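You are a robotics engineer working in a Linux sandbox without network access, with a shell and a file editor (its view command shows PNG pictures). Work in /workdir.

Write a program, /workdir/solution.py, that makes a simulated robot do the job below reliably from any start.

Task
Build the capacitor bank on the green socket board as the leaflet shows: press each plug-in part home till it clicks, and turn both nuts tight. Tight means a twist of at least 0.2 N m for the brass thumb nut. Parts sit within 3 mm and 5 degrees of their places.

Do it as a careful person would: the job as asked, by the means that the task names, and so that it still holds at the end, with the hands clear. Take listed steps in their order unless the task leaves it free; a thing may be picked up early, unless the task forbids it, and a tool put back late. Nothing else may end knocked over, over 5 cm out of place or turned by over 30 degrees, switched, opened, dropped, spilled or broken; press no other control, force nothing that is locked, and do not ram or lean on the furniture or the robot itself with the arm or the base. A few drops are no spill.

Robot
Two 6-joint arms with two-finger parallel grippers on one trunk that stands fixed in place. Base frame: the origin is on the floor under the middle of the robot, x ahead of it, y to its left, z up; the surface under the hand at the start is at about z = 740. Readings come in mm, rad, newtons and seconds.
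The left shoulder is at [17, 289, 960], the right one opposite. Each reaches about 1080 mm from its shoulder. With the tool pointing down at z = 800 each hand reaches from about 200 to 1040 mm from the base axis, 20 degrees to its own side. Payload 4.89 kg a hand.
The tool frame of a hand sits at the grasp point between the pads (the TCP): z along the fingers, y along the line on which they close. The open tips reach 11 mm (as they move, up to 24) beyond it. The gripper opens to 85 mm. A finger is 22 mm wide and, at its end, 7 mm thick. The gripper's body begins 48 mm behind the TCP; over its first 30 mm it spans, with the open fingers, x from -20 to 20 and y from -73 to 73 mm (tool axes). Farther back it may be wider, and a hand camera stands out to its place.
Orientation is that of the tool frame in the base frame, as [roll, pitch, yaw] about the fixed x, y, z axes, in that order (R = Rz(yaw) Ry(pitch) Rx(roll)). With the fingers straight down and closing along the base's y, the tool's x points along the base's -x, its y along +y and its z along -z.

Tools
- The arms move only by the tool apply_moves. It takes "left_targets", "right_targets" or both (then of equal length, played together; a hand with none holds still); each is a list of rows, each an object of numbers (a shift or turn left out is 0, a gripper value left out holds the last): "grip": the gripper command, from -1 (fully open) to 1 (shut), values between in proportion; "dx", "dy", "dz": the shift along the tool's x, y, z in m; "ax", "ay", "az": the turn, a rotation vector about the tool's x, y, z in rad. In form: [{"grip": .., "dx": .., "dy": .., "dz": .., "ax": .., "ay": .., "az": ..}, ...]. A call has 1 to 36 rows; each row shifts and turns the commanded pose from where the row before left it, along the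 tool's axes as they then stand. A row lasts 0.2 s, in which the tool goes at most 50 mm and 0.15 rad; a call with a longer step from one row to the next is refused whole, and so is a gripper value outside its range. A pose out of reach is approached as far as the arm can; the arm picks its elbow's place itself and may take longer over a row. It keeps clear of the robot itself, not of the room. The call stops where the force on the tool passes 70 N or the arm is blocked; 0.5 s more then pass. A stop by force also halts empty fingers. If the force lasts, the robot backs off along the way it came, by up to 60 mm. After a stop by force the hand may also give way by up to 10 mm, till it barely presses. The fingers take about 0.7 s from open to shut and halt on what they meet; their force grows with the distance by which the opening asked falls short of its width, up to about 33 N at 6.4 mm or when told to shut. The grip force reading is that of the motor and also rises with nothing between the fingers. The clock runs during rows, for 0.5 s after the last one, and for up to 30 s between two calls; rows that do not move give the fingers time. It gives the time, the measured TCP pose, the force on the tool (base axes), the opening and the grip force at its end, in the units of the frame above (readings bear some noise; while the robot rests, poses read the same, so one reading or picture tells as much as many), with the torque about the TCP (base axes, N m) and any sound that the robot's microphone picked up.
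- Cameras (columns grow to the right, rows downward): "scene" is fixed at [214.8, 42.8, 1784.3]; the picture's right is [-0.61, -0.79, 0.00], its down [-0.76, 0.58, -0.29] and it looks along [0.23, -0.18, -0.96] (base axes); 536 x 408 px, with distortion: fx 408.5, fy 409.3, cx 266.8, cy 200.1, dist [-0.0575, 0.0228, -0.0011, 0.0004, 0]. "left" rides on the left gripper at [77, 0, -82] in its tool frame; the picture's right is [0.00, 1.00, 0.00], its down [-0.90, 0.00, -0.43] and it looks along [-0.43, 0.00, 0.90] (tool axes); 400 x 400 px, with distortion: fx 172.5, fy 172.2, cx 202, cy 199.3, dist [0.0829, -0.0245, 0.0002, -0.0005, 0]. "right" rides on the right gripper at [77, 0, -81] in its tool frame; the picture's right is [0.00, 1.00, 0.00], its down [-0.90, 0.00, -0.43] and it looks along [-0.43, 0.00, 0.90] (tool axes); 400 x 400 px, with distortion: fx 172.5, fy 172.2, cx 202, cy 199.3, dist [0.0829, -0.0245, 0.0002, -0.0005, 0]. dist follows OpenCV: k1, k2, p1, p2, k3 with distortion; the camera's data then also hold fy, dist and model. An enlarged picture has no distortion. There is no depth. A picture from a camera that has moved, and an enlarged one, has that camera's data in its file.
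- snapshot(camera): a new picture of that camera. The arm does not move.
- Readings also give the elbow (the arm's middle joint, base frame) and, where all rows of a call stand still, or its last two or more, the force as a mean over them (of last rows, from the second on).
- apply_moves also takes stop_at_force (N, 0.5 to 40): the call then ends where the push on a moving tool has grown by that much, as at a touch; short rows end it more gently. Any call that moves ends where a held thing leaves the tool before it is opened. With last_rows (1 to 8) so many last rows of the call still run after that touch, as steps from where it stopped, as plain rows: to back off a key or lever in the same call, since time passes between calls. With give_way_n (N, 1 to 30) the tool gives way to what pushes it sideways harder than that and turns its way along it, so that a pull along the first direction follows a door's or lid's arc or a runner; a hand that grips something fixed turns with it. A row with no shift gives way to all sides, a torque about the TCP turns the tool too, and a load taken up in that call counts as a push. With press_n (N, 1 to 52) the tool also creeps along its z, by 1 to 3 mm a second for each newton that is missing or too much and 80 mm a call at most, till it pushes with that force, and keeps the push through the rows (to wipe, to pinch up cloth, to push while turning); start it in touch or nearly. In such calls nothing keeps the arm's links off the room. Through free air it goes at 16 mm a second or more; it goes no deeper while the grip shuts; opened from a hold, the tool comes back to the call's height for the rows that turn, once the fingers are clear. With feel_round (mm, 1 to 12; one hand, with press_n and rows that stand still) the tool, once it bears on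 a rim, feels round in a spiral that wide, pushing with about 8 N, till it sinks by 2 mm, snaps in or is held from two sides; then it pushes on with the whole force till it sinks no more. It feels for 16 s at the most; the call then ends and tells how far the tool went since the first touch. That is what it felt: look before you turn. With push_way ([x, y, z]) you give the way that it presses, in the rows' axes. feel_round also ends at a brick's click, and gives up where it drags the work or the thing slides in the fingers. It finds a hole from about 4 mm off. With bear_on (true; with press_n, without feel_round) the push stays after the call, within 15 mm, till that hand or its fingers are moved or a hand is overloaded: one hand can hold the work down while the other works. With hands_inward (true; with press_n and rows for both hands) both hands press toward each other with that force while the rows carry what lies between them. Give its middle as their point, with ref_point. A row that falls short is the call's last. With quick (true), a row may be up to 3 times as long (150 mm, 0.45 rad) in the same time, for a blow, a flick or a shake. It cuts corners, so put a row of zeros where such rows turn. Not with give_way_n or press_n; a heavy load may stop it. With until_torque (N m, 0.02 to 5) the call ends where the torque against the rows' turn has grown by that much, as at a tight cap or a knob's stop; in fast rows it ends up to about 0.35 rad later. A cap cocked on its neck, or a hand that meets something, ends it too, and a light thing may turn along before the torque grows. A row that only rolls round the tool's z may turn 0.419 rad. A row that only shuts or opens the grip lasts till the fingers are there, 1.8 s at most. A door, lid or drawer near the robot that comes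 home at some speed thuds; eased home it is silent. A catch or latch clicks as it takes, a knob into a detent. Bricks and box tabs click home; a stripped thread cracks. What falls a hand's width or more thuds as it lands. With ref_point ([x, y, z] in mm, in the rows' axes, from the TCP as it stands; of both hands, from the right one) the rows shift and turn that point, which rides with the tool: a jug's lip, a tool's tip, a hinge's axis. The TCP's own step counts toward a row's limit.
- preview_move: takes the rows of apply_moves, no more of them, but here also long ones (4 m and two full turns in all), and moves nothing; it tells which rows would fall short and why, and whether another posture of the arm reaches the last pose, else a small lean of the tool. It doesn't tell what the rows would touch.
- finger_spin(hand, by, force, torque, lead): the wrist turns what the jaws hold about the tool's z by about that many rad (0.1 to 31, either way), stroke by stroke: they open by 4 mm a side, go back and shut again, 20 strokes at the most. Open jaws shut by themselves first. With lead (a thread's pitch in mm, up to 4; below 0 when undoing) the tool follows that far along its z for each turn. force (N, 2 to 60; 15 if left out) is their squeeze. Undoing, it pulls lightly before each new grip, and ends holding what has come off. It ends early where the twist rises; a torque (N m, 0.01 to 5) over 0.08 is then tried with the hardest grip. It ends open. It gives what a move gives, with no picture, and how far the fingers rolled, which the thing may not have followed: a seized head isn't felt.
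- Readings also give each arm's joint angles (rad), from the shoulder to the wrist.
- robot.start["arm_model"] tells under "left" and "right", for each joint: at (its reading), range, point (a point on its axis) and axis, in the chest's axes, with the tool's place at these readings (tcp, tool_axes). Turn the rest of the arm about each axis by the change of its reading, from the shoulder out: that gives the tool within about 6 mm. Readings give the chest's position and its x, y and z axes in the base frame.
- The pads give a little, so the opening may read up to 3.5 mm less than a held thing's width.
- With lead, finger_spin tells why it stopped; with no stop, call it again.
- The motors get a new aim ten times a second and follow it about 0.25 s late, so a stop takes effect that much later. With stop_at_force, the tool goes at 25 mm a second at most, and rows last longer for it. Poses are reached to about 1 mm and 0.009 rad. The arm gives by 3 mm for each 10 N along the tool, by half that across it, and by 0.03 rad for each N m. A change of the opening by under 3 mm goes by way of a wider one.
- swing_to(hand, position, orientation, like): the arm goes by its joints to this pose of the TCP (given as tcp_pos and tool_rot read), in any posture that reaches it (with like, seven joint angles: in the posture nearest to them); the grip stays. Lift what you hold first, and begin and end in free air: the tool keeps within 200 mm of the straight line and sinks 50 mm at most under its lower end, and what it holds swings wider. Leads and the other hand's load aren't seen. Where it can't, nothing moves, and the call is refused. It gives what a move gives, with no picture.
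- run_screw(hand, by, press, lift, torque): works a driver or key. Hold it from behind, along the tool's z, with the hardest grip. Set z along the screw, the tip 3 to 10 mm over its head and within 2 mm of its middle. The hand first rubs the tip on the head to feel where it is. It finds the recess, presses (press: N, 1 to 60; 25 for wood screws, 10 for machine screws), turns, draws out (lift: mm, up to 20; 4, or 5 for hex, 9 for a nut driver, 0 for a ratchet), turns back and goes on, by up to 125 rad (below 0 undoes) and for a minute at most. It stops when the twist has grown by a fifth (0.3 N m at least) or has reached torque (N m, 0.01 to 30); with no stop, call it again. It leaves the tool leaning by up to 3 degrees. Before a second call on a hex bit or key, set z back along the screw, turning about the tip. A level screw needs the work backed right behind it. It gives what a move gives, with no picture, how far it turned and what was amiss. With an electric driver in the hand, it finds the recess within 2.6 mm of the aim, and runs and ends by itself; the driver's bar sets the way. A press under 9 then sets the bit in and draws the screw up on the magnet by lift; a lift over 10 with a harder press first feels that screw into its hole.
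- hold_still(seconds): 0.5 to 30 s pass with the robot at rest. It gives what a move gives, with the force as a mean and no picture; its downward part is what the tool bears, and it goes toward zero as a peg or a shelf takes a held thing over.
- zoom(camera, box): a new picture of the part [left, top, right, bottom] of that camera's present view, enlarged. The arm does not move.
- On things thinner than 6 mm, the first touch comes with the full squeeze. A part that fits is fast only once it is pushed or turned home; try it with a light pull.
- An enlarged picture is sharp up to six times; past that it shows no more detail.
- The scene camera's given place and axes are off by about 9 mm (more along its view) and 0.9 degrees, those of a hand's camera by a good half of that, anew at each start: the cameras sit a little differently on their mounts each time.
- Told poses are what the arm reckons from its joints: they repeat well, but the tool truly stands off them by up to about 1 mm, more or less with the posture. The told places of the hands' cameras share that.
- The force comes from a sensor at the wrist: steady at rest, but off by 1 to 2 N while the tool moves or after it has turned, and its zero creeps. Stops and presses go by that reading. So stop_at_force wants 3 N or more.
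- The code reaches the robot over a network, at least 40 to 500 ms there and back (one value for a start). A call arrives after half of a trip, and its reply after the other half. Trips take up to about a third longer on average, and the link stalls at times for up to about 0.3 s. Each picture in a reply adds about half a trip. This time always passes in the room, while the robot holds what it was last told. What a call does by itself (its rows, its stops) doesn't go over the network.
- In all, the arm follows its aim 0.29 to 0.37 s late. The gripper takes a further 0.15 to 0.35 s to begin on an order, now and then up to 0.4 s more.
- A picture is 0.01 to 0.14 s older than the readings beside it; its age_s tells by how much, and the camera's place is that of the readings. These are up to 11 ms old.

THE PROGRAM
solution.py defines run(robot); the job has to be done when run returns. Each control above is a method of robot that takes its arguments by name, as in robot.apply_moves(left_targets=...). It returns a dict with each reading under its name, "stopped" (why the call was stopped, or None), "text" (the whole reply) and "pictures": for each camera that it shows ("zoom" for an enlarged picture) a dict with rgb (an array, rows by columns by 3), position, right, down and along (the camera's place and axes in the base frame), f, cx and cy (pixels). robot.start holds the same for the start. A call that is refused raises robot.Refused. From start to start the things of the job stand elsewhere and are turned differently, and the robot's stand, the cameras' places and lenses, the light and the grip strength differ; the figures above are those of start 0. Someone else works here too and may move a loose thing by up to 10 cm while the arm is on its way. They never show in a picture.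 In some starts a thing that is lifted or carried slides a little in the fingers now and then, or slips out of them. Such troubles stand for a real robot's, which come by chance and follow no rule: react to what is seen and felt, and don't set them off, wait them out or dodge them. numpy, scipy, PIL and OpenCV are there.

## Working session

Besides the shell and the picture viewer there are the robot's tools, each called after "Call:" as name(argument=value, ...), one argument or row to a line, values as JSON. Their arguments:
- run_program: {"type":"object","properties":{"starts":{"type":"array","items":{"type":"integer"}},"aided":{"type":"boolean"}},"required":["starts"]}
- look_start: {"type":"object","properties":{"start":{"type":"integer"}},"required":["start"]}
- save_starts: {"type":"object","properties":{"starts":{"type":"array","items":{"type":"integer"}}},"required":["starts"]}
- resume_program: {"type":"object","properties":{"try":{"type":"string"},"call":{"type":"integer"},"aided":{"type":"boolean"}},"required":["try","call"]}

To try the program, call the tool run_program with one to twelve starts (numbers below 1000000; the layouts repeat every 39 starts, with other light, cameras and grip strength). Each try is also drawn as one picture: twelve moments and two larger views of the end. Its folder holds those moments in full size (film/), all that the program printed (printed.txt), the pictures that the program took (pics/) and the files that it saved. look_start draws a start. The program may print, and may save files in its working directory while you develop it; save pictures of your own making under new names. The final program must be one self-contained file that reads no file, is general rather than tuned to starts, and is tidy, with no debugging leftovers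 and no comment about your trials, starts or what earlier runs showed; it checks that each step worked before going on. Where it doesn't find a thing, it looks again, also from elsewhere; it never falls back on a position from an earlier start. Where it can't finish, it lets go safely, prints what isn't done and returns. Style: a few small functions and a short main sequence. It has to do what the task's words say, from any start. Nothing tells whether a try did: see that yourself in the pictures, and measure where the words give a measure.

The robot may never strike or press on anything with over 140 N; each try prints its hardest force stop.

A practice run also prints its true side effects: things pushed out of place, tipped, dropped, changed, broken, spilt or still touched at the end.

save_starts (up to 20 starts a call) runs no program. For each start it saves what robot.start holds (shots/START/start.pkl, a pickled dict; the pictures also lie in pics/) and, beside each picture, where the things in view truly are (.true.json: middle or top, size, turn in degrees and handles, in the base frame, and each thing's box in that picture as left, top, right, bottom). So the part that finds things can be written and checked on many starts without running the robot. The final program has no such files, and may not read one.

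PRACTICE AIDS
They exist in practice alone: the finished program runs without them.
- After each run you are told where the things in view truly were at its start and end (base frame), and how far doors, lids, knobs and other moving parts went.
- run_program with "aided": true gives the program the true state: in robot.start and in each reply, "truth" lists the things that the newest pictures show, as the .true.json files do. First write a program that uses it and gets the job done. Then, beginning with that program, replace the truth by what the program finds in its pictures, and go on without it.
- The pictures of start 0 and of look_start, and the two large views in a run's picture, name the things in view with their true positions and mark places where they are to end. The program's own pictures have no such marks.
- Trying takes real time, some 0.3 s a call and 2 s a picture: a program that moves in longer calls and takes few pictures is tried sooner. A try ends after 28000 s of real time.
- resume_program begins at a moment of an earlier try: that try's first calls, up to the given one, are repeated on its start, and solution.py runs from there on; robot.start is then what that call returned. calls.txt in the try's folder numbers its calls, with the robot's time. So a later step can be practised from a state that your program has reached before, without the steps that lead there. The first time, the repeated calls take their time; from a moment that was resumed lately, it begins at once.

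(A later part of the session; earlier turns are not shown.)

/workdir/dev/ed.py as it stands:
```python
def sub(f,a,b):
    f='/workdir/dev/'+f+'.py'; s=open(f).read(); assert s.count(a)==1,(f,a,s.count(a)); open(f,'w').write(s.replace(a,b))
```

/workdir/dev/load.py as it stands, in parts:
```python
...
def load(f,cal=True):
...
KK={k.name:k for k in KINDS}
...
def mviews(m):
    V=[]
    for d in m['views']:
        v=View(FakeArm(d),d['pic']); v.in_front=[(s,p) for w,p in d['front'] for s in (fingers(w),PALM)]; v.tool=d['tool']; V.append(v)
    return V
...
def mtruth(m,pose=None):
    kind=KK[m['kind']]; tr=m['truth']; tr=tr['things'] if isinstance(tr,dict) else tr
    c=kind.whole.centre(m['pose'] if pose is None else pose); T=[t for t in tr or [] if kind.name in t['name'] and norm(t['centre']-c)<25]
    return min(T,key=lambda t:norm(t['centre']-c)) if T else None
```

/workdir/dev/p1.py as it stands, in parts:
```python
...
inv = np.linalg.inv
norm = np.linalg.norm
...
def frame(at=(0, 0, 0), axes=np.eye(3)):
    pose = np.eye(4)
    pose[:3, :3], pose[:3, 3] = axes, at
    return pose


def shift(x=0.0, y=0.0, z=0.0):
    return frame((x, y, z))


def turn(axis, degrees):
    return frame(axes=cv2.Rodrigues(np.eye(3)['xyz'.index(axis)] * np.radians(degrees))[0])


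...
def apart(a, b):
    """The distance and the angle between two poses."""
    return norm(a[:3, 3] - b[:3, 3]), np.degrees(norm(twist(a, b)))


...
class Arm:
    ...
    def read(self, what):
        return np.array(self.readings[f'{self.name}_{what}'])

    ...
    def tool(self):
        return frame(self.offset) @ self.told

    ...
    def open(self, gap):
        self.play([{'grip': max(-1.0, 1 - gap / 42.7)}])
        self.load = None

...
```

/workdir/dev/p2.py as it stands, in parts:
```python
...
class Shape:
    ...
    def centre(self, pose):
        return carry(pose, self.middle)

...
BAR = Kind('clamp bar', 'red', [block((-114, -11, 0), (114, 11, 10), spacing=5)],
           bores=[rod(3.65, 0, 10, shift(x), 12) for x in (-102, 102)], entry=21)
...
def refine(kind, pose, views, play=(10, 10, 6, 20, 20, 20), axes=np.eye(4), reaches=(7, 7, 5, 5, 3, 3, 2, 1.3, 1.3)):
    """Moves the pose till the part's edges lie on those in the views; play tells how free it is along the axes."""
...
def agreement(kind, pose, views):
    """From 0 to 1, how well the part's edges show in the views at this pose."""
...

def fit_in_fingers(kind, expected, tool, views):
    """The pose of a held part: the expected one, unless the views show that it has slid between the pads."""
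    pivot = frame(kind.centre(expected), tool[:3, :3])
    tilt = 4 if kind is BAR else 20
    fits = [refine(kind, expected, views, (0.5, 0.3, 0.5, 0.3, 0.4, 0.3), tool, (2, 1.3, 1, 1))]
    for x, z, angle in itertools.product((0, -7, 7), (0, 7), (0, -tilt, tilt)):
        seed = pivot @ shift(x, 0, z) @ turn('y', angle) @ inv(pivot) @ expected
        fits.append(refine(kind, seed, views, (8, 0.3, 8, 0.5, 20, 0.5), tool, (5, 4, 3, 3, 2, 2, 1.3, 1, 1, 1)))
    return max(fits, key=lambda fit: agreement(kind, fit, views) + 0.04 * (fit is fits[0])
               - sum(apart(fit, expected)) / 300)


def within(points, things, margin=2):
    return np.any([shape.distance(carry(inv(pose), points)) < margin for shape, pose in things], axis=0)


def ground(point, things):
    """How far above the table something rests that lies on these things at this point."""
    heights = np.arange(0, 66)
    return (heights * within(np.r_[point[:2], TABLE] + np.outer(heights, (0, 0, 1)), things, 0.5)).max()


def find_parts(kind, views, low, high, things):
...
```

```bash
cd /workdir; cat dev/p4.py
```

```text
# ---------------------------------------------------------------- the bench

def square(centre, half):
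    return np.array(centre) + corners((-half, -half, 0), (half, half, 0))


class Bench:
    """The arms, and what they have seen of the things on the table."""
    SLANTS = [(-55, 115, 225), (-55, -115, 225), (-125, 20, 225)]

    def __init__(self, robot):
        readings = dict(robot.start)
        self.arms = [Arm(robot, name, readings) for name in ('left', 'right')]
        self.board, self.leaflet, self.rest = None, None, None
        self.built, self.loose, self.views, self.retries = [], [], [], 0
        self.stations = itertools.cycle([(-30, 265, 185), (-10, 340, 235), (-75, 180, 235), (-50, 280, 235)])

    @property
    def fixed(self):
        furniture = [(BOARD, self.board), (LEAFLET, self.leaflet), (BAR_REST, self.rest)]
        return ([thing for thing in furniture if thing[1] is not None]
                + [(kind, self.board @ place) for kind, place in self.built])

    def clear_of_leaflet(self, arm, tools):
        return self.leaflet is None or all(shape.clearance(pose, [(LEAFLET, self.leaflet)]) > 12
                                           for tool in tools for shape, pose in arm.parts(tool))

    def travel(self, arm, goal):
        """Takes the hand up into free air and round the leaflet, to the goal or to right above it."""
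        arm.move(arm.aloft(arm.tool))
        goal = arm.aloft(goal)
        if not self.clear_of_leaflet(arm, arm.path(goal, 30)):
            for pose in (arm.tool, goal):
                too_near = max(0, carry(inv(self.leaflet), pose[:3, 3])[0] + 120)
                arm.move(frame(-too_near * self.leaflet[:3, 0]) @ pose)
        arm.move(goal)

    def park(self, arm):
        self.travel(arm, shift(450, arm.side * 400, TABLE + 260) @ DOWN)

    def make_way(self, arm):
        self.park(self.arms[arm is self.arms[0]])

    def arm_for(self, point):
        """The arm on this point's side, with the other out of its way."""
        arm = self.arms[int(point[1] < self.board[1, 3] / 2)]
        self.make_way(arm)
        return arm

    def survey(self):
        """Takes pictures of the whole table, each time from other places."""
        (back, out, half), self.views = next(self.stations), []
        for arm in self.arms:
            arm.open(85)
        for x, arm in itertools.product((770, 455), self.arms):
            self.travel(arm, arm.eye_at((x + back, arm.side * out, TABLE + 420)))
            self.views += [arm.look(square((x, arm.side * y, TABLE), half)) for y in (115, 390)]

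    def find_board(self):
        """Finds the board and the leaflet, and calibrates the cameras on the board's holes."""
        self.survey()
        for arm in self.arms:
            learn_table_tint(arm, self.views)
        rough, views = find_plate(self.views, (300, -400), (900, 400))[0], []
        for arm in self.arms:
            self.make_way(arm)
            side = arm.side
            for offset, yaw, tilt in (((-70, 0, 300), 0, 0), ((-30, side * 70, 210), 0, 0), ((0, -90, 215), 85, 0),
                                      ((0, 90, 215), -85, 0), ((0, side * 170, 190), -side * 90, -35)):
                self.travel(arm, arm.eye_at(rough[:3, 3] + offset, yaw, tilt))
                views.append(arm.look(carry(rough, corners((-48, -82, 0), (45, 82, 0)))))
        self.board = calibrate(self.arms, views, rough)
        self.review()

    def follow_board(self):
        """Sees whether the board, which lies loose, has shifted."""
        arm = min(self.arms, key=lambda arm: (arm.load is not None, apart(arm.tool, self.board)[0]))
        self.make_way(arm)
        for half, offset in ((140, (10, 0, 250)), (260, (-40, 0, 400)), (140, (0, 20, 280))):
            middle = self.board[:3, 3]
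            pose, score = find_plate([self.look_at(arm, middle, half, offset)], middle - 260, middle + 260)
            moved = norm(carry(pose, HOLES) - carry(self.board, HOLES), axis=1).max()
            if score > 0.5 and moved > 1.7:
                self.board = at_height(pose, middle[2])
            if half < 200 and score > (0.35 if moved < 1.7 else 0.5):
                return
        raise Trouble('the board does not show clearly')

    def review(self):
        """Works out from the last survey where the leaflet and the loose parts are."""
        self.leaflet = find_leaflet(self.views, self.board)
        middle = self.board[:2, 3]
        self.take_stock(self.views, middle + (-390, -480), middle + (330, 420), KINDS)

    def take_stock(self, views, low, high, kinds):
        """Replaces what was known of the loose parts on this stretch by what the views show."""
        self.loose = [part for part in self.loose if part.kind not in kinds
                      or (part.centre[:2] < low).any() or (part.centre[:2] > high).any()]
        wanted = [kind for kind, _ in STEPS[len(self.built):]]
        sockets = [(kind, self.board @ place) for kind, place in STEPS if kind.pins]
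        for kind in filter(wanted.__contains__, kinds):
            look_alikes = sockets if kind in (SENSOR, RESISTOR) else []
            self.loose += find_parts(kind, views, low, high, self.fixed + self.others() + look_alikes)

    def others(self, part=None):
        return [other.thing for other in self.loose if other is not part and other.sure]

    def look_at(self, arm, point, half, offset):
        """A picture of a spot, from this offset across the tool."""
        for back, yaw, flip in itertools.product((0, 40, 80), (0, -90, 90, -135, 135), (1, -1)):
            way = carry(turn('z', arm.side * yaw), np.multiply(offset, (1, arm.side * flip, 1)))
            tool = arm.eye_at(point + way + (-back, arm.side * back / 2, 0), arm.side * yaw)
            if arm.solve(tool) is not None and self.clear_of_leaflet(arm, [tool]):
                self.travel(arm, tool)
                return arm.look(square(point, half))
        raise Trouble(f'no view of {point.round()}')

    def look_twice(self, point, half):
        arm, slant = self.arm_for(point), self.SLANTS[self.retries % len(self.SLANTS)]
        return [self.look_at(arm, point, half, offset) for offset in ((-10, 0, 235), slant)]

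    def inspect(self, rough):
        """Looks closely at where a part was seen. Returns the room round each part of its kind there."""
        kind, point = rough.kind, np.r_[rough.centre[:2], TABLE + 12]
        self.loose = [part for part in self.loose if part is not rough]
        views = self.look_twice(point, 140 if kind is BAR else 115)
        self.take_stock(views, point[:2] - 80, point[:2] + 80, KINDS if kind is BAR else KINDS[1:])
        near = [part for part in self.loose if part.kind is kind and norm(part.centre[:2] - point[:2]) < 55]
        self.loose = [part for part in self.loose if part not in near or part.sure]
        near = [part for part in near if part.sure]
        if kind is BAR and near and self.rest is None and kind.lowest(near[0].pose) > TABLE + 7:
            self.rest = at_height(near[0].pose, TABLE + 10)
        return [Surroundings(part, self.fixed + self.others(part), views) for part in near]

    def candidates(self, kind, failed):
        """The loose parts of a kind: untried ones first, then those on the board, then the surest and the freest."""
        def promise(part):
            return (-(sum(norm(part.centre - tool[:3, 3]) < 40 for tool in failed) // 2),
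                    part.sure and ground(part.centre, [(PLATE, self.board)]) > 0,
                    min(part.score, 0.85) * 200 + kind.clearance(part.pose, self.others(part)) + part.score)
        return sorted((part for part in self.loose if part.kind is kind), key=promise, reverse=True)

    def free_spot(self, near):
        """A bare spot on the table in front of the board."""
        middle = self.board[:2, 3]
        plan = Plan(self.views, 'table', middle + (-280, -330), middle + (-50, 300), TABLE)
        things = self.fixed + [part.thing for part in self.loose]
        bare = (plan.values > 0.5) & ~within(plan.points + (0, 0, 6), things, 0)
        room = ndimage.distance_transform_edt(np.pad(ndimage.binary_closing(bare), 1))[1:-1, 1:-1] * plan.CELL
        merits = np.minimum(room, 75) - norm(plan.points[..., :2] - near[:2], axis=2) / 40
        return plan.points[np.unravel_index(merits.argmax(), merits.shape)]

    def lay_aside(self, arm):
        """Sets the part that a hand holds down on a bare spot, or the bar on its rest."""
        kind, grip = arm.load.kind, arm.load
        if kind is BAR and self.rest is not None:
            poses = [self.rest @ spin for spin in kind.spins]
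        else:
            level, spot = levelled(kind, DOWN @ inv(grip.pose)), self.free_spot(arm.tool[:3, 3])
            poses = [kind.resting(turn('z', yaw) @ level, *spot[:2]) for yaw in range(0, 360, 45)]
        poses = [pose for pose in poses if arm.reaches(pose @ grip.pose, shift(z=110) @ pose @ grip.pose)]
        if not poses:
            raise Trouble(f'there is no place for the {kind.name}')
        pose = min(poses, key=lambda pose: apart(pose @ grip.pose, DOWN)[1])
        self.make_way(arm)
        self.travel(arm, pose @ grip.pose)
        arm.feel(shift(z=-5) @ pose @ grip.pose, 4)
        arm.open(grip.width + 14)
        self.loose.append(Part(kind, pose, 1.0))
        arm.move(arm.aloft(arm.tool), 20)

    def empty_hands(self):
        """Lays aside what the hands hold, and looks for a part that has fallen."""
        for arm in self.arms:
            if not arm.load:
                continue
            arm.shut()
            if arm.gap > 8:
                self.lay_aside(arm)
            else:
                self.survey()
                self.review()


# ---------------------------------------------------------------- handling one part

class Job(Planner):
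    """Brings one part from the table to its seat."""

    def choose(self):
        """Finds a part that can be lifted; failing that, draws one clear or surveys the table anew."""
        hemmed_in = []
        for rough in self.bench.candidates(self.kind, self.failed)[:6]:
            rooms = self.bench.inspect(rough)
            picks = [pick for pick in map(self.pick, rooms) if pick]
            if picks:
                return min(picks, key=lambda pick: pick.cost)
            hemmed_in += rooms
        for room in hemmed_in:
            plan = self.drag(room)
            if plan:
                self.draw_clear(room.part, *plan)
                raise Trouble(f'a {self.kind.name} was hemmed in and had to be drawn clear')
        self.bench.survey()
        self.bench.review()
        raise Trouble(f'no {self.kind.name} could be lifted')

    def draw_clear(self, part, arm, tool, way):
        self.bench.make_way(arm)
        arm.shut()
        self.bench.travel(arm, tool)
        if not arm.feel(shift(z=-6) @ tool, 4):
            arm.slide(way @ arm.tool, 2, press_n=8, push_way=(-arm.tool[2, :3]).tolist())
        arm.move(arm.aloft(arm.tool))
        arm.open(85)
        self.bench.loose = [Part(self.kind, way @ part.pose, part.score) if other is part else other
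                            for other in self.bench.loose]

    def close_in(self, arm, tool):
        if not arm.feel(tool):
            arm.move(tool @ shift(z=-APPROACH))
            raise Trouble(f'the {arm.name} hand touched something on its way to the {self.kind.name}')

    def look_between(self, lookers, pose):
        """Pictures of the part at this pose, from hands whose fingers may hide some of it."""
        region = carry(pose, self.kind.middle + corners(-self.kind.size / 2 - 12, self.kind.size / 2 + 12))
        views = [looker.look(region) for looker in lookers]
        for view in views:
            view.in_front = [(shape, looker.tool) for looker in lookers for shape in (fingers(looker.gap), PALM)]
        return views

    def pick_up(self):
        """Lifts a part off the table and returns the arm that holds it."""
        _, arm, grip, play, part, views = self.choose()
        kind, gap = self.kind, grip.width + 2 * play
        self.failed.append(part.pose @ grip.pose)
        self.bench.make_way(arm)
        arm.open(gap)
        ready = part.pose @ grip.pose @ shift(z=-APPROACH)
        self.bench.travel(arm, ready)
        if not arm.feel(ready):
            raise Trouble(f'something is in the way above the {kind.name}')
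        close, idle = self.look_between([arm], part.pose), arm.read('force')
        pose = refine(kind, part.pose, views + close, (2, 2, 2, 1, 1, 3), reaches=(3, 2, 2, 1.3, 1.3))
        if agreement(kind, pose, close) < 0.6:
            raise Trouble(f'the {kind.name} is no longer where it was')
        tool = pose @ grip.pose
        self.close_in(arm, shift(z=max(0, TABLE + 2 - fingers(grip.width).lowest(tool))) @ tool)
        arm.shut()
        if not arm.holds(grip.width) or not arm.lift(idle):
            arm.open(gap)
            raise Trouble(f'the fingers did not get hold of a loose {kind.name}')
        arm.load = grip
        self.bench.loose.remove(part)
        arm.move(arm.aloft(arm.tool), 20)
        self.measure(arm)
        self.failed.pop()
        return arm

    def measure(self, arm, *watchers):
        """Sees how the part really sits in the fingers, and returns its pose."""
        kind, expected = self.kind, arm.tool @ inv(arm.load.pose)
        if not arm.holds(arm.load.width):
            raise Trouble(f'the {kind.name} has slipped')
        views = self.look_between([arm, *watchers], expected)
        pose = fit_in_fingers(kind, expected, arm.tool, views)
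        if agreement(kind, pose, views) < 0.55:
            raise Trouble(f'the {kind.name} does not show clearly in the fingers')
        arm.load = Grip(kind, inv(pose) @ arm.tool)
        return pose

    def hand_over(self, giver, route):
        """Passes the part to the other hand, unless it has shifted too far. Returns the arm that holds it."""
        taker, grip = self.other(giver), route.grip
        self.bench.travel(giver, route.meeting @ giver.load.pose)
        taker.open(grip.width + 11)
        ready = giver.tool @ inv(giver.load.pose) @ grip.pose
        self.bench.travel(taker, ready @ shift(z=-90))
        leaving = taker
        try:
            taker.move(ready @ shift(z=-APPROACH - 10), 20)
            tool = self.measure(giver, taker) @ grip.pose
            if can_share(giver.load, grip, spare=False) and apart(tool, ready)[1] < 15:
                taker.move(tool @ shift(z=-APPROACH))
                self.close_in(taker, tool)
                taker.shut()
                if taker.holds(grip.width):
                    taker.load, leaving = grip, giver
                leaving.open((leaving.load or grip).width + 10)
                leaving.move(leaving.tool @ shift(z=-APPROACH - 10), 10)
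                self.measure(self.other(leaving), leaving)
        finally:
            leaving.move(leaving.tool @ shift(z=-45))
            self.bench.park(leaving)
        return self.other(leaving)

    def set_in(self, arm):
        """Lowers the part on to its seat and presses it home. Tells whether it went in."""
        kind, tool = self.kind, self.seated(arm, arm.load)
        if tool is not None:
            self.bench.make_way(arm)
            self.bench.travel(arm, tool)
            self.measure(arm)
            tool = self.seated(arm, arm.load)
        if tool is None:
            return False
        arm.move(arm.aloft(tool))
        idle = arm.read('force')
        if arm.feel(shift(z=kind.entry + 2) @ tool):
            clicked = arm.press(16, 4) if kind.pins else arm.press(9, 3)
            if kind.pins and not clicked and (arm.tool - tool)[2, 3] < 6:
                clicked = arm.press(28, 1)
            across, high = norm((arm.tool - tool)[:2, 3]), (arm.tool - tool)[2, 3]
            if clicked if kind.pins else across < 4 and high < (9.7 if kind is NUT else 3.5):
                return True
        if not arm.lift(idle):
            return True
        arm.move(arm.aloft(arm.tool), 10)
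        self.bench.follow_board()
        return False

    def tighten(self, arm):
        """Runs the nut down its stud till it has twice borne more than the twist that is asked for."""
        arm.load, borne = None, 0
        for _ in range(7):
            borne += 'torque' in str(arm.call('finger_spin', hand=arm.name, by=31, lead=1, torque=0.3)['stopped'])
            if borne == 2:
                return
        raise Trouble('the thumb nut does not get tight')

    def let_go(self, arm, width):
        """Leaves the part in its seat and checks that it sits there."""
        arm.open(width + 9)
        arm.move(shift(z=APPROACH) @ arm.tool, 12)
        views = self.look_between([arm], self.seat)
        pose = refine(self.kind, self.seat, views, (1, 1, 3, 2, 2, 2), reaches=(3, 3, 2, 1.3, 1.3))
        if agreement(self.kind, pose, views) < 0.55 or apart(pose, self.seat)[0] > 3.5:
            raise Trouble(f'the {self.kind.name} is not in its seat')

    def deliver(self):
        """Takes a part from the table to its seat and makes it fast there."""
        arm, misses = self.pick_up(), 0
        for _ in range(6):
            route = self.route(arm, arm.load)
            if route.grip is None or misses == 2:
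                break
            if route.meeting is not None:
                arm = self.hand_over(arm, route)
            elif self.set_in(arm):
                width = arm.load.width
                if self.kind is NUT:
                    self.tighten(arm)
                return self.let_go(arm, width)
            else:
                misses += 1
        raise Trouble(f'the {self.kind.name} needs a better grip')

    def occupant(self):
        """The pose of a part that stands in the seat already, or None."""
        kind = self.kind
        views = self.bench.look_twice(kind.centre(self.seat), 130 if kind is BAR else 60)
        fits = [refine(kind, shift(z=z) @ self.seat, views, (2, 2, 6, 3, 3, 3)) for z in (0, 7)]
        part = max((Part(kind, fit, likeness(kind, fit, views)) for fit in fits), key=lambda part: part.score)
        off = (part.pose - self.seat)[:3, 3]
        return part.pose if part.sure and norm(off[:2]) < 3 and -3 < off[2] < kind.entry else None

    def make_fast(self, pose):
        """Presses a part home with shut fingertips, or tightens a nut, that stands in its seat."""
        kind, arm = self.kind, self.bench.arm_for(pose[:3, 3])
        gap, height = (26, 4) if kind is NUT else (0, kind.size[2])
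        tool = frame(carry(pose, (0, 0, height))) @ DOWN @ shift(z=-tip(gap))
        arm.open(gap + 10 * (kind is NUT))
        self.bench.travel(arm, tool)
        if kind is NUT:
            self.close_in(arm, tool)
            self.tighten(arm)
        elif arm.feel(shift(z=-4) @ tool, 4):
            raise Trouble(f'there is no {kind.name} in the seat')
        else:
            arm.press(25, 1)
        arm.move(shift(z=3) @ arm.tool)
        self.let_go(arm, 50)

    def attempt(self):
        self.bench.empty_hands()
        self.bench.follow_board()
        pose = self.occupant() if self.bench.retries else None
        if pose is None:
            self.deliver()
        else:
            self.make_fast(pose)
        self.bench.built.append((self.kind, self.place))


# ---------------------------------------------------------------- the job

def persist(bench, step, tries):
    """Tries a step till it works. A picture that shows too little to fit a part to is a trouble like any other."""
    for count in range(tries):
        bench.retries = count
        try:
            return step()
        except (Trouble, ValueError, cv2.error) as trouble:
            print(f'Trouble: {trouble}.')
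    raise Trouble('a step has failed too often')


def run(robot):
    bench = Bench(robot)
    with contextlib.suppress(Trouble):
        persist(bench, bench.find_board, 4)
        for kind, place in STEPS:
            persist(bench, Job(bench, kind, place).attempt, 16)
    for step in [bench.empty_hands] + [functools.partial(bench.park, arm) for arm in bench.arms]:
        with contextlib.suppress(Trouble):
            persist(bench, step, 2)
    left = [kind.name for kind, _ in STEPS[len(bench.built):]]
    print('Not fitted: ' + ', '.join(left) if left else 'The capacitor bank is built.')
```

```bash
cd /workdir; cat dev/t31.py; echo ------; cat dev/t32.py; cat dev/load.py; cat dev/g.sh
```

```text
exec(open('/workdir/dev/load.py').read())
part=int(sys.argv[1])
R=[m for m in pickle.load(open('/workdir/dev/meas.pkl','rb')) if m['tag']=='measure' and len(m['views'])==1 and m['kind']!='clamp bar' and m['run'][:3] in('019','020')]
cnt=collections.Counter(); OUT=[]
for n,m in enumerate(R):
    cnt[m['kind']]+=1
    if n%2!=part or m['kind']!='resistor' and cnt[m['kind']]>20: continue
    kind=KK[m['kind']]; views=mviews(m); t=mtruth(m); tool=m['views'][0]['tool']
    if t is None: continue
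    e0=m['expected']; piv=frame(kind.centre(e0),tool[:3,:3])
    for off in ((0,0,0),(2,0,0),(0,-2.5,0),(-4,0,3),(0,-7,0),(0,0,9),(3,-4,-8)):
        expected=piv@shift(off[0],0,off[1])@turn('y',off[2])@inv(piv)@e0
        pivot = frame(kind.centre(expected), tool[:3, :3])
        fits = [refine(kind, expected, views, (0.5, 0.3, 0.5, 0.3, 0.4, 0.3), tool, (2, 1.3, 1, 1)),
                refine(kind, expected, views, (2, 0.3, 2, 0.3, 1.5, 0.3), tool, (3, 2, 2, 1.3, 1, 1))]
        for x,z in ((3,0),(-3,0),(0,3),(0,7)): fits.append(refine(kind, pivot@shift(x,0,z)@inv(pivot)@expected, views, (2, 0.3, 2, 0.3, 1.5, 0.3), tool, (3, 2, 2, 1.3, 1, 1)))
        for x, z, angle in itertools.product((0, -7, 7), (0, 7), (0, -20, 20)):
            seed = pivot @ shift(x, 0, z) @ turn('y', angle) @ inv(pivot) @ expected
            fits.append(refine(kind, seed, views, (8, 0.3, 8, 0.5, 20, 0.5), tool, (5, 4, 3, 3, 2, 2, 1.3, 1, 1, 1)))
        rows=[np.r_[agreement(kind,f,views),apart(f,expected),norm(kind.centre(f)-kind.centre(expected)),(tool[:3,:3].T@(kind.whole.centre(f)-t['centre']))[[0,2]],np.degrees(twist(tool,f@inv(e0)@tool)[1])] for f in fits]
        OUT.append((m['kind'],m['run'],m['t'],off,np.array(rows)))
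pickle.dump(OUT,open('/workdir/dev/fits%d.pkl'%part,'wb'))
------
import pickle,numpy as np,collections
O=sum([pickle.load(open('/workdir/dev/fits%d.pkl'%p,'rb')) for p in (0,1)],[])
offs=list(dict.fromkeys(o[3] for o in O)); print(offs)
def ev(name,use,bonus,div,diva):
    s=name.ljust(22)
    for kind in ('capacitor','sensor','resistor','thumb nut'):
        out=[]
        for off in offs:
            bad=0;n=0
            for k,run,t,o,r in O:
                if k!=kind or o!=off: continue
                sc=r[:,0]+bonus*(np.arange(len(r))==0)-r[:,3]/div-r[:,2]/diva; sc[[i for i in range(len(r)) if i not in use]]=-9
                b=r[sc.argmax()]; n+=1; bad+= abs(b[4])>2.5 or abs(b[5])>3 or abs(b[6])>4.5
            out.append(str(bad))
        s+=' | %s(%d) '%(kind[:3],n)+' '.join(out)
    print(s)
old=[0]+list(range(6,24)); new=list(range(24))
ev('old',old,.04,300,300)
for b in (.04,.02):
  for d,da in ((300,300),(150,150),(150,100),(100,100),(200,100)): ev('new %s %s %s'%(b,d,da),new,b,d,da)
ev('old150',old,.04,150,150); ev('old+1',old+[1],.03,150,150)
import sys,pickle,glob,time,warnings
for p in ('p1','p2','p3'):
    try: exec(compile(open(f'/workdir/dev/{p}.py').read(),p,'exec'))
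    except FileNotFoundError: pass
np.set_printoptions(precision=2,suppress=True,linewidth=170)
def files(): 
    d={}
    for f in sorted(glob.glob('/workdir/runs/*/data.pkl')): d[int(f.split('start')[1].split('/')[0])]=f
    return dict(sorted(d.items()))
def load(f,cal=True):
    D=pickle.load(open(f,'rb')); arms={n:Arm(None,n,D['start']) for n in('left','right')}
    for e in D['log']:
        v=View(arms[e['arm']],e['pic']); v.told=e['told']; e['view']=v
    D['arms']=list(arms.values()); D['V']=lambda tag:[e['view'] for e in D['log'] if e['tag']==tag]
    for a in D['arms']: learn_table_tint(a,D['V']('survey'))
    if cal:
        b,s=Plan(D['V']('survey'),'green',(300,-400),(900,400),TABLE+10).best(60,120,np.arange(-30,31,2),10)
        D['rough']=(b,s); D['board']=calibrate(D['arms'],D['V']('board'),at_height(b,SOCKET_TOP))
        D['leaflet']=find_leaflet(D['V']('wide')+[D['V']('survey')[i] for i in (0,2)],D['board'])
    return D
def overlay(view,items,size=None,centre=None,scale=3):
    im=view.rgb.clip(0,255).astype(np.uint8)[:,:,::-1]
    o=np.zeros(2)
    if size:
        c=view.project(centre); h=size/2/view.pixel(centre); o=c-h; scale=scale*100/(2*h); n=int(2*h*scale+.5)
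    else: n=400*scale
    im=cv2.warpAffine(im,np.array([[scale,0,-o[0]*scale],[0,scale,-o[1]*scale]]),(n,n),flags=cv2.INTER_CUBIC)
    for kind,pose in items:
        p,a,w,ol=visible_edges(kind,pose,view)
        for u,k in zip((view.project(p)-o)*scale,ol): cv2.circle(im,tuple(np.clip(u,-999,9999).round().astype(int)),1,(255,0,255) if k else (255,255,0),-1)
        for pin in kind.pins:
            u=(view.project(carry(pose,pin.vertices.mean(0)-[0,0,4]))-o)*scale; cv2.circle(im,tuple(np.clip(u,-999,9999).round().astype(int)),3,(0,0,255),1)
    return im
def mont(ims,cols,name='a'):
    H=max(i.shape[0] for i in ims); W=max(i.shape[1] for i in ims); rows=(len(ims)+cols-1)//cols
    M=np.zeros((rows*H,cols*W,3),np.uint8)
    for k,i in enumerate(ims): M[k//cols*H:k//cols*H+i.shape[0],k%cols*W:k%cols*W+i.shape[1]]=i
    cv2.imwrite(f'/workdir/view/{name}.png',M)
KN={'yellow tank capacitor':CAPACITOR,'blue current sensor':SENSOR,'white bleeder resistor':RESISTOR,'red clamp bar':BAR,'brass thumb nut':NUT}
KK={k.name:k for k in KINDS}
class FakeArm:
    def __init__(s,d): s.told=d['camera']; s.offset=np.zeros(3); s.mount=np.eye(4); s.table_tint=d['tint']; s.name=d['arm']
def mviews(m):
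    V=[]
    for d in m['views']:
        v=View(FakeArm(d),d['pic']); v.in_front=[(s,p) for w,p in d['front'] for s in (fingers(w),PALM)]; v.tool=d['tool']; V.append(v)
    return V
def mload(run): return pickle.load(open(glob.glob(f'/workdir/runs/{run}*/m.pkl')[0],'rb'))
def mtruth(m,pose=None):
    kind=KK[m['kind']]; tr=m['truth']; tr=tr['things'] if isinstance(tr,dict) else tr
    c=kind.whole.centre(m['pose'] if pose is None else pose); T=[t for t in tr or [] if kind.name in t['name'] and norm(t['centre']-c)<25]
    return min(T,key=lambda t:norm(t['centre']-c)) if T else None
#!/bin/bash
# g.sh run t0 t1 : log lines in a time span
awk -v a=$2 -v b=$3 '$1+0>=a && $1+0<=b' /workdir/runs/$1*/log.txt | sed 's/CALL apply_moves//; s/it sank and bears again, or is held from two sides; the comm/SANK/; s/the force on the tool changed by as much as was asked; the c/TOUCH/; s/the \(left\|right\) tool went//; s/capacitor/cap/g' | cut -c1-${4:-200}
```

```bash
cd /workdir; cat > /tmp/e.py <<'EOF'
exec(open('/workdir/dev/ed.py').read())
s=open('/workdir/dev/p2.py').read()
a=s.index('def fit_in_fingers'); b=s.index('def within(')
new='''def fit_in_fingers(kind, expected, tool, views):
    """The pose of a held part: the expected one, unless the views show that it has slid between the pads."""
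    pivot = frame(kind.centre(expected), tool[:3, :3])
    tilt = 4 if kind is BAR else 20

    def fit(x, z, angle, play, reaches):
        seed = pivot @ shift(x, 0, z) @ turn('y', angle) @ inv(pivot) @ expected
        return refine(kind, seed, views, play, tool, reaches)

    def worth(pose):
        slide = norm(kind.centre(pose) - pivot[:3, 3]) + apart(pose, expected)[1]
        return agreement(kind, pose, views) + 0.04 * (pose is unmoved) - slide / 150

    unmoved = fit(0, 0, 0, (0.5, 0.3, 0.5, 0.3, 0.4, 0.3), (2, 1.3, 1, 1))
    near = [fit(x, z, 0, (2, 0.3, 2, 0.3, 1.5, 0.3), (3, 2, 2, 1.3, 1, 1))
            for x, z in ((0, 0), (3, 0), (-3, 0), (0, 3), (0, 7))]
    far = [fit(x, z, angle, (8, 0.3, 8, 0.5, 20, 0.5), (5, 4, 3, 3, 2, 2, 1.3, 1, 1, 1))
           for x, z, angle in itertools.product((0, -7, 7), (0, 7), (0, -tilt, tilt))]
    return max([unmoved] + near + far, key=worth)


'''
open('/workdir/dev/p2.py','w').write(s[:a]+new+s[b:])
EOF
python /tmp/e.py; dev/mk.sh dev/dbg.py; cat > /tmp/t.py <<'EOF'
exec(open('/workdir/dev/load.py').read())
R=[m for m in pickle.load(open('/workdir/dev/meas.pkl','rb')) if m['tag']=='measure' and m['run'][:3] in('020',)]
cnt=collections.Counter()
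for m in R:
    cnt[m['kind']]+=1
    if cnt[m['kind']]>4: continue
    kind=KK[m['kind']]; views=mviews(m); t=mtruth(m); tool=m['views'][0]['tool']
    t0=time.time(); f=fit_in_fingers(kind,m['expected'],tool,views)
    print(m['kind'],len(views),'%.1fs'%(time.time()-t0),None if t is None else kind.whole.centre(f)-t['centre'])
EOF
python /tmp/t.py
```

```text
1541 solution.py
capacitor 1 0.2s [-0.63  0.42  1.01]
capacitor 1 0.2s [0.25 0.12 0.69]
capacitor 1 0.2s [-0.25  0.19  0.64]
capacitor 1 0.2s [-0.18 -0.76 -0.2 ]
sensor 1 0.2s [ 0.4  -0.86  0.95]
sensor 2 0.6s [-0.14 -0.7   0.44]
sensor 2 0.5s [ 0.02 -0.17  0.67]
sensor 1 0.2s [0.4  0.17 1.23]
resistor 1 0.2s [ 0.23 -0.26  2.29]
resistor 1 0.2s [ 0.44 -0.58  1.35]
clamp bar 1 0.6s [-0.17 -0.6  -0.1 ]
clamp bar 1 0.6s [ 0.04 -0.3   0.03]
thumb nut 1 0.2s [-0.37 -0.21  1.9 ]
thumb nut 1 0.2s [-0.01  0.44  1.26]
thumb nut 1 0.2s [-0.92 -0.49 -0.02]
thumb nut 1 0.2s [-0.03  0.9  -0.53]
resistor 1 0.2s [0.33 0.45 1.39]
resistor 1 0.2s [-0.58  0.11  1.05]
clamp bar 1 0.6s [-0.14 -0.35  0.45]
clamp bar 1 0.6s [ 0.15 -0.12  1.23]
```

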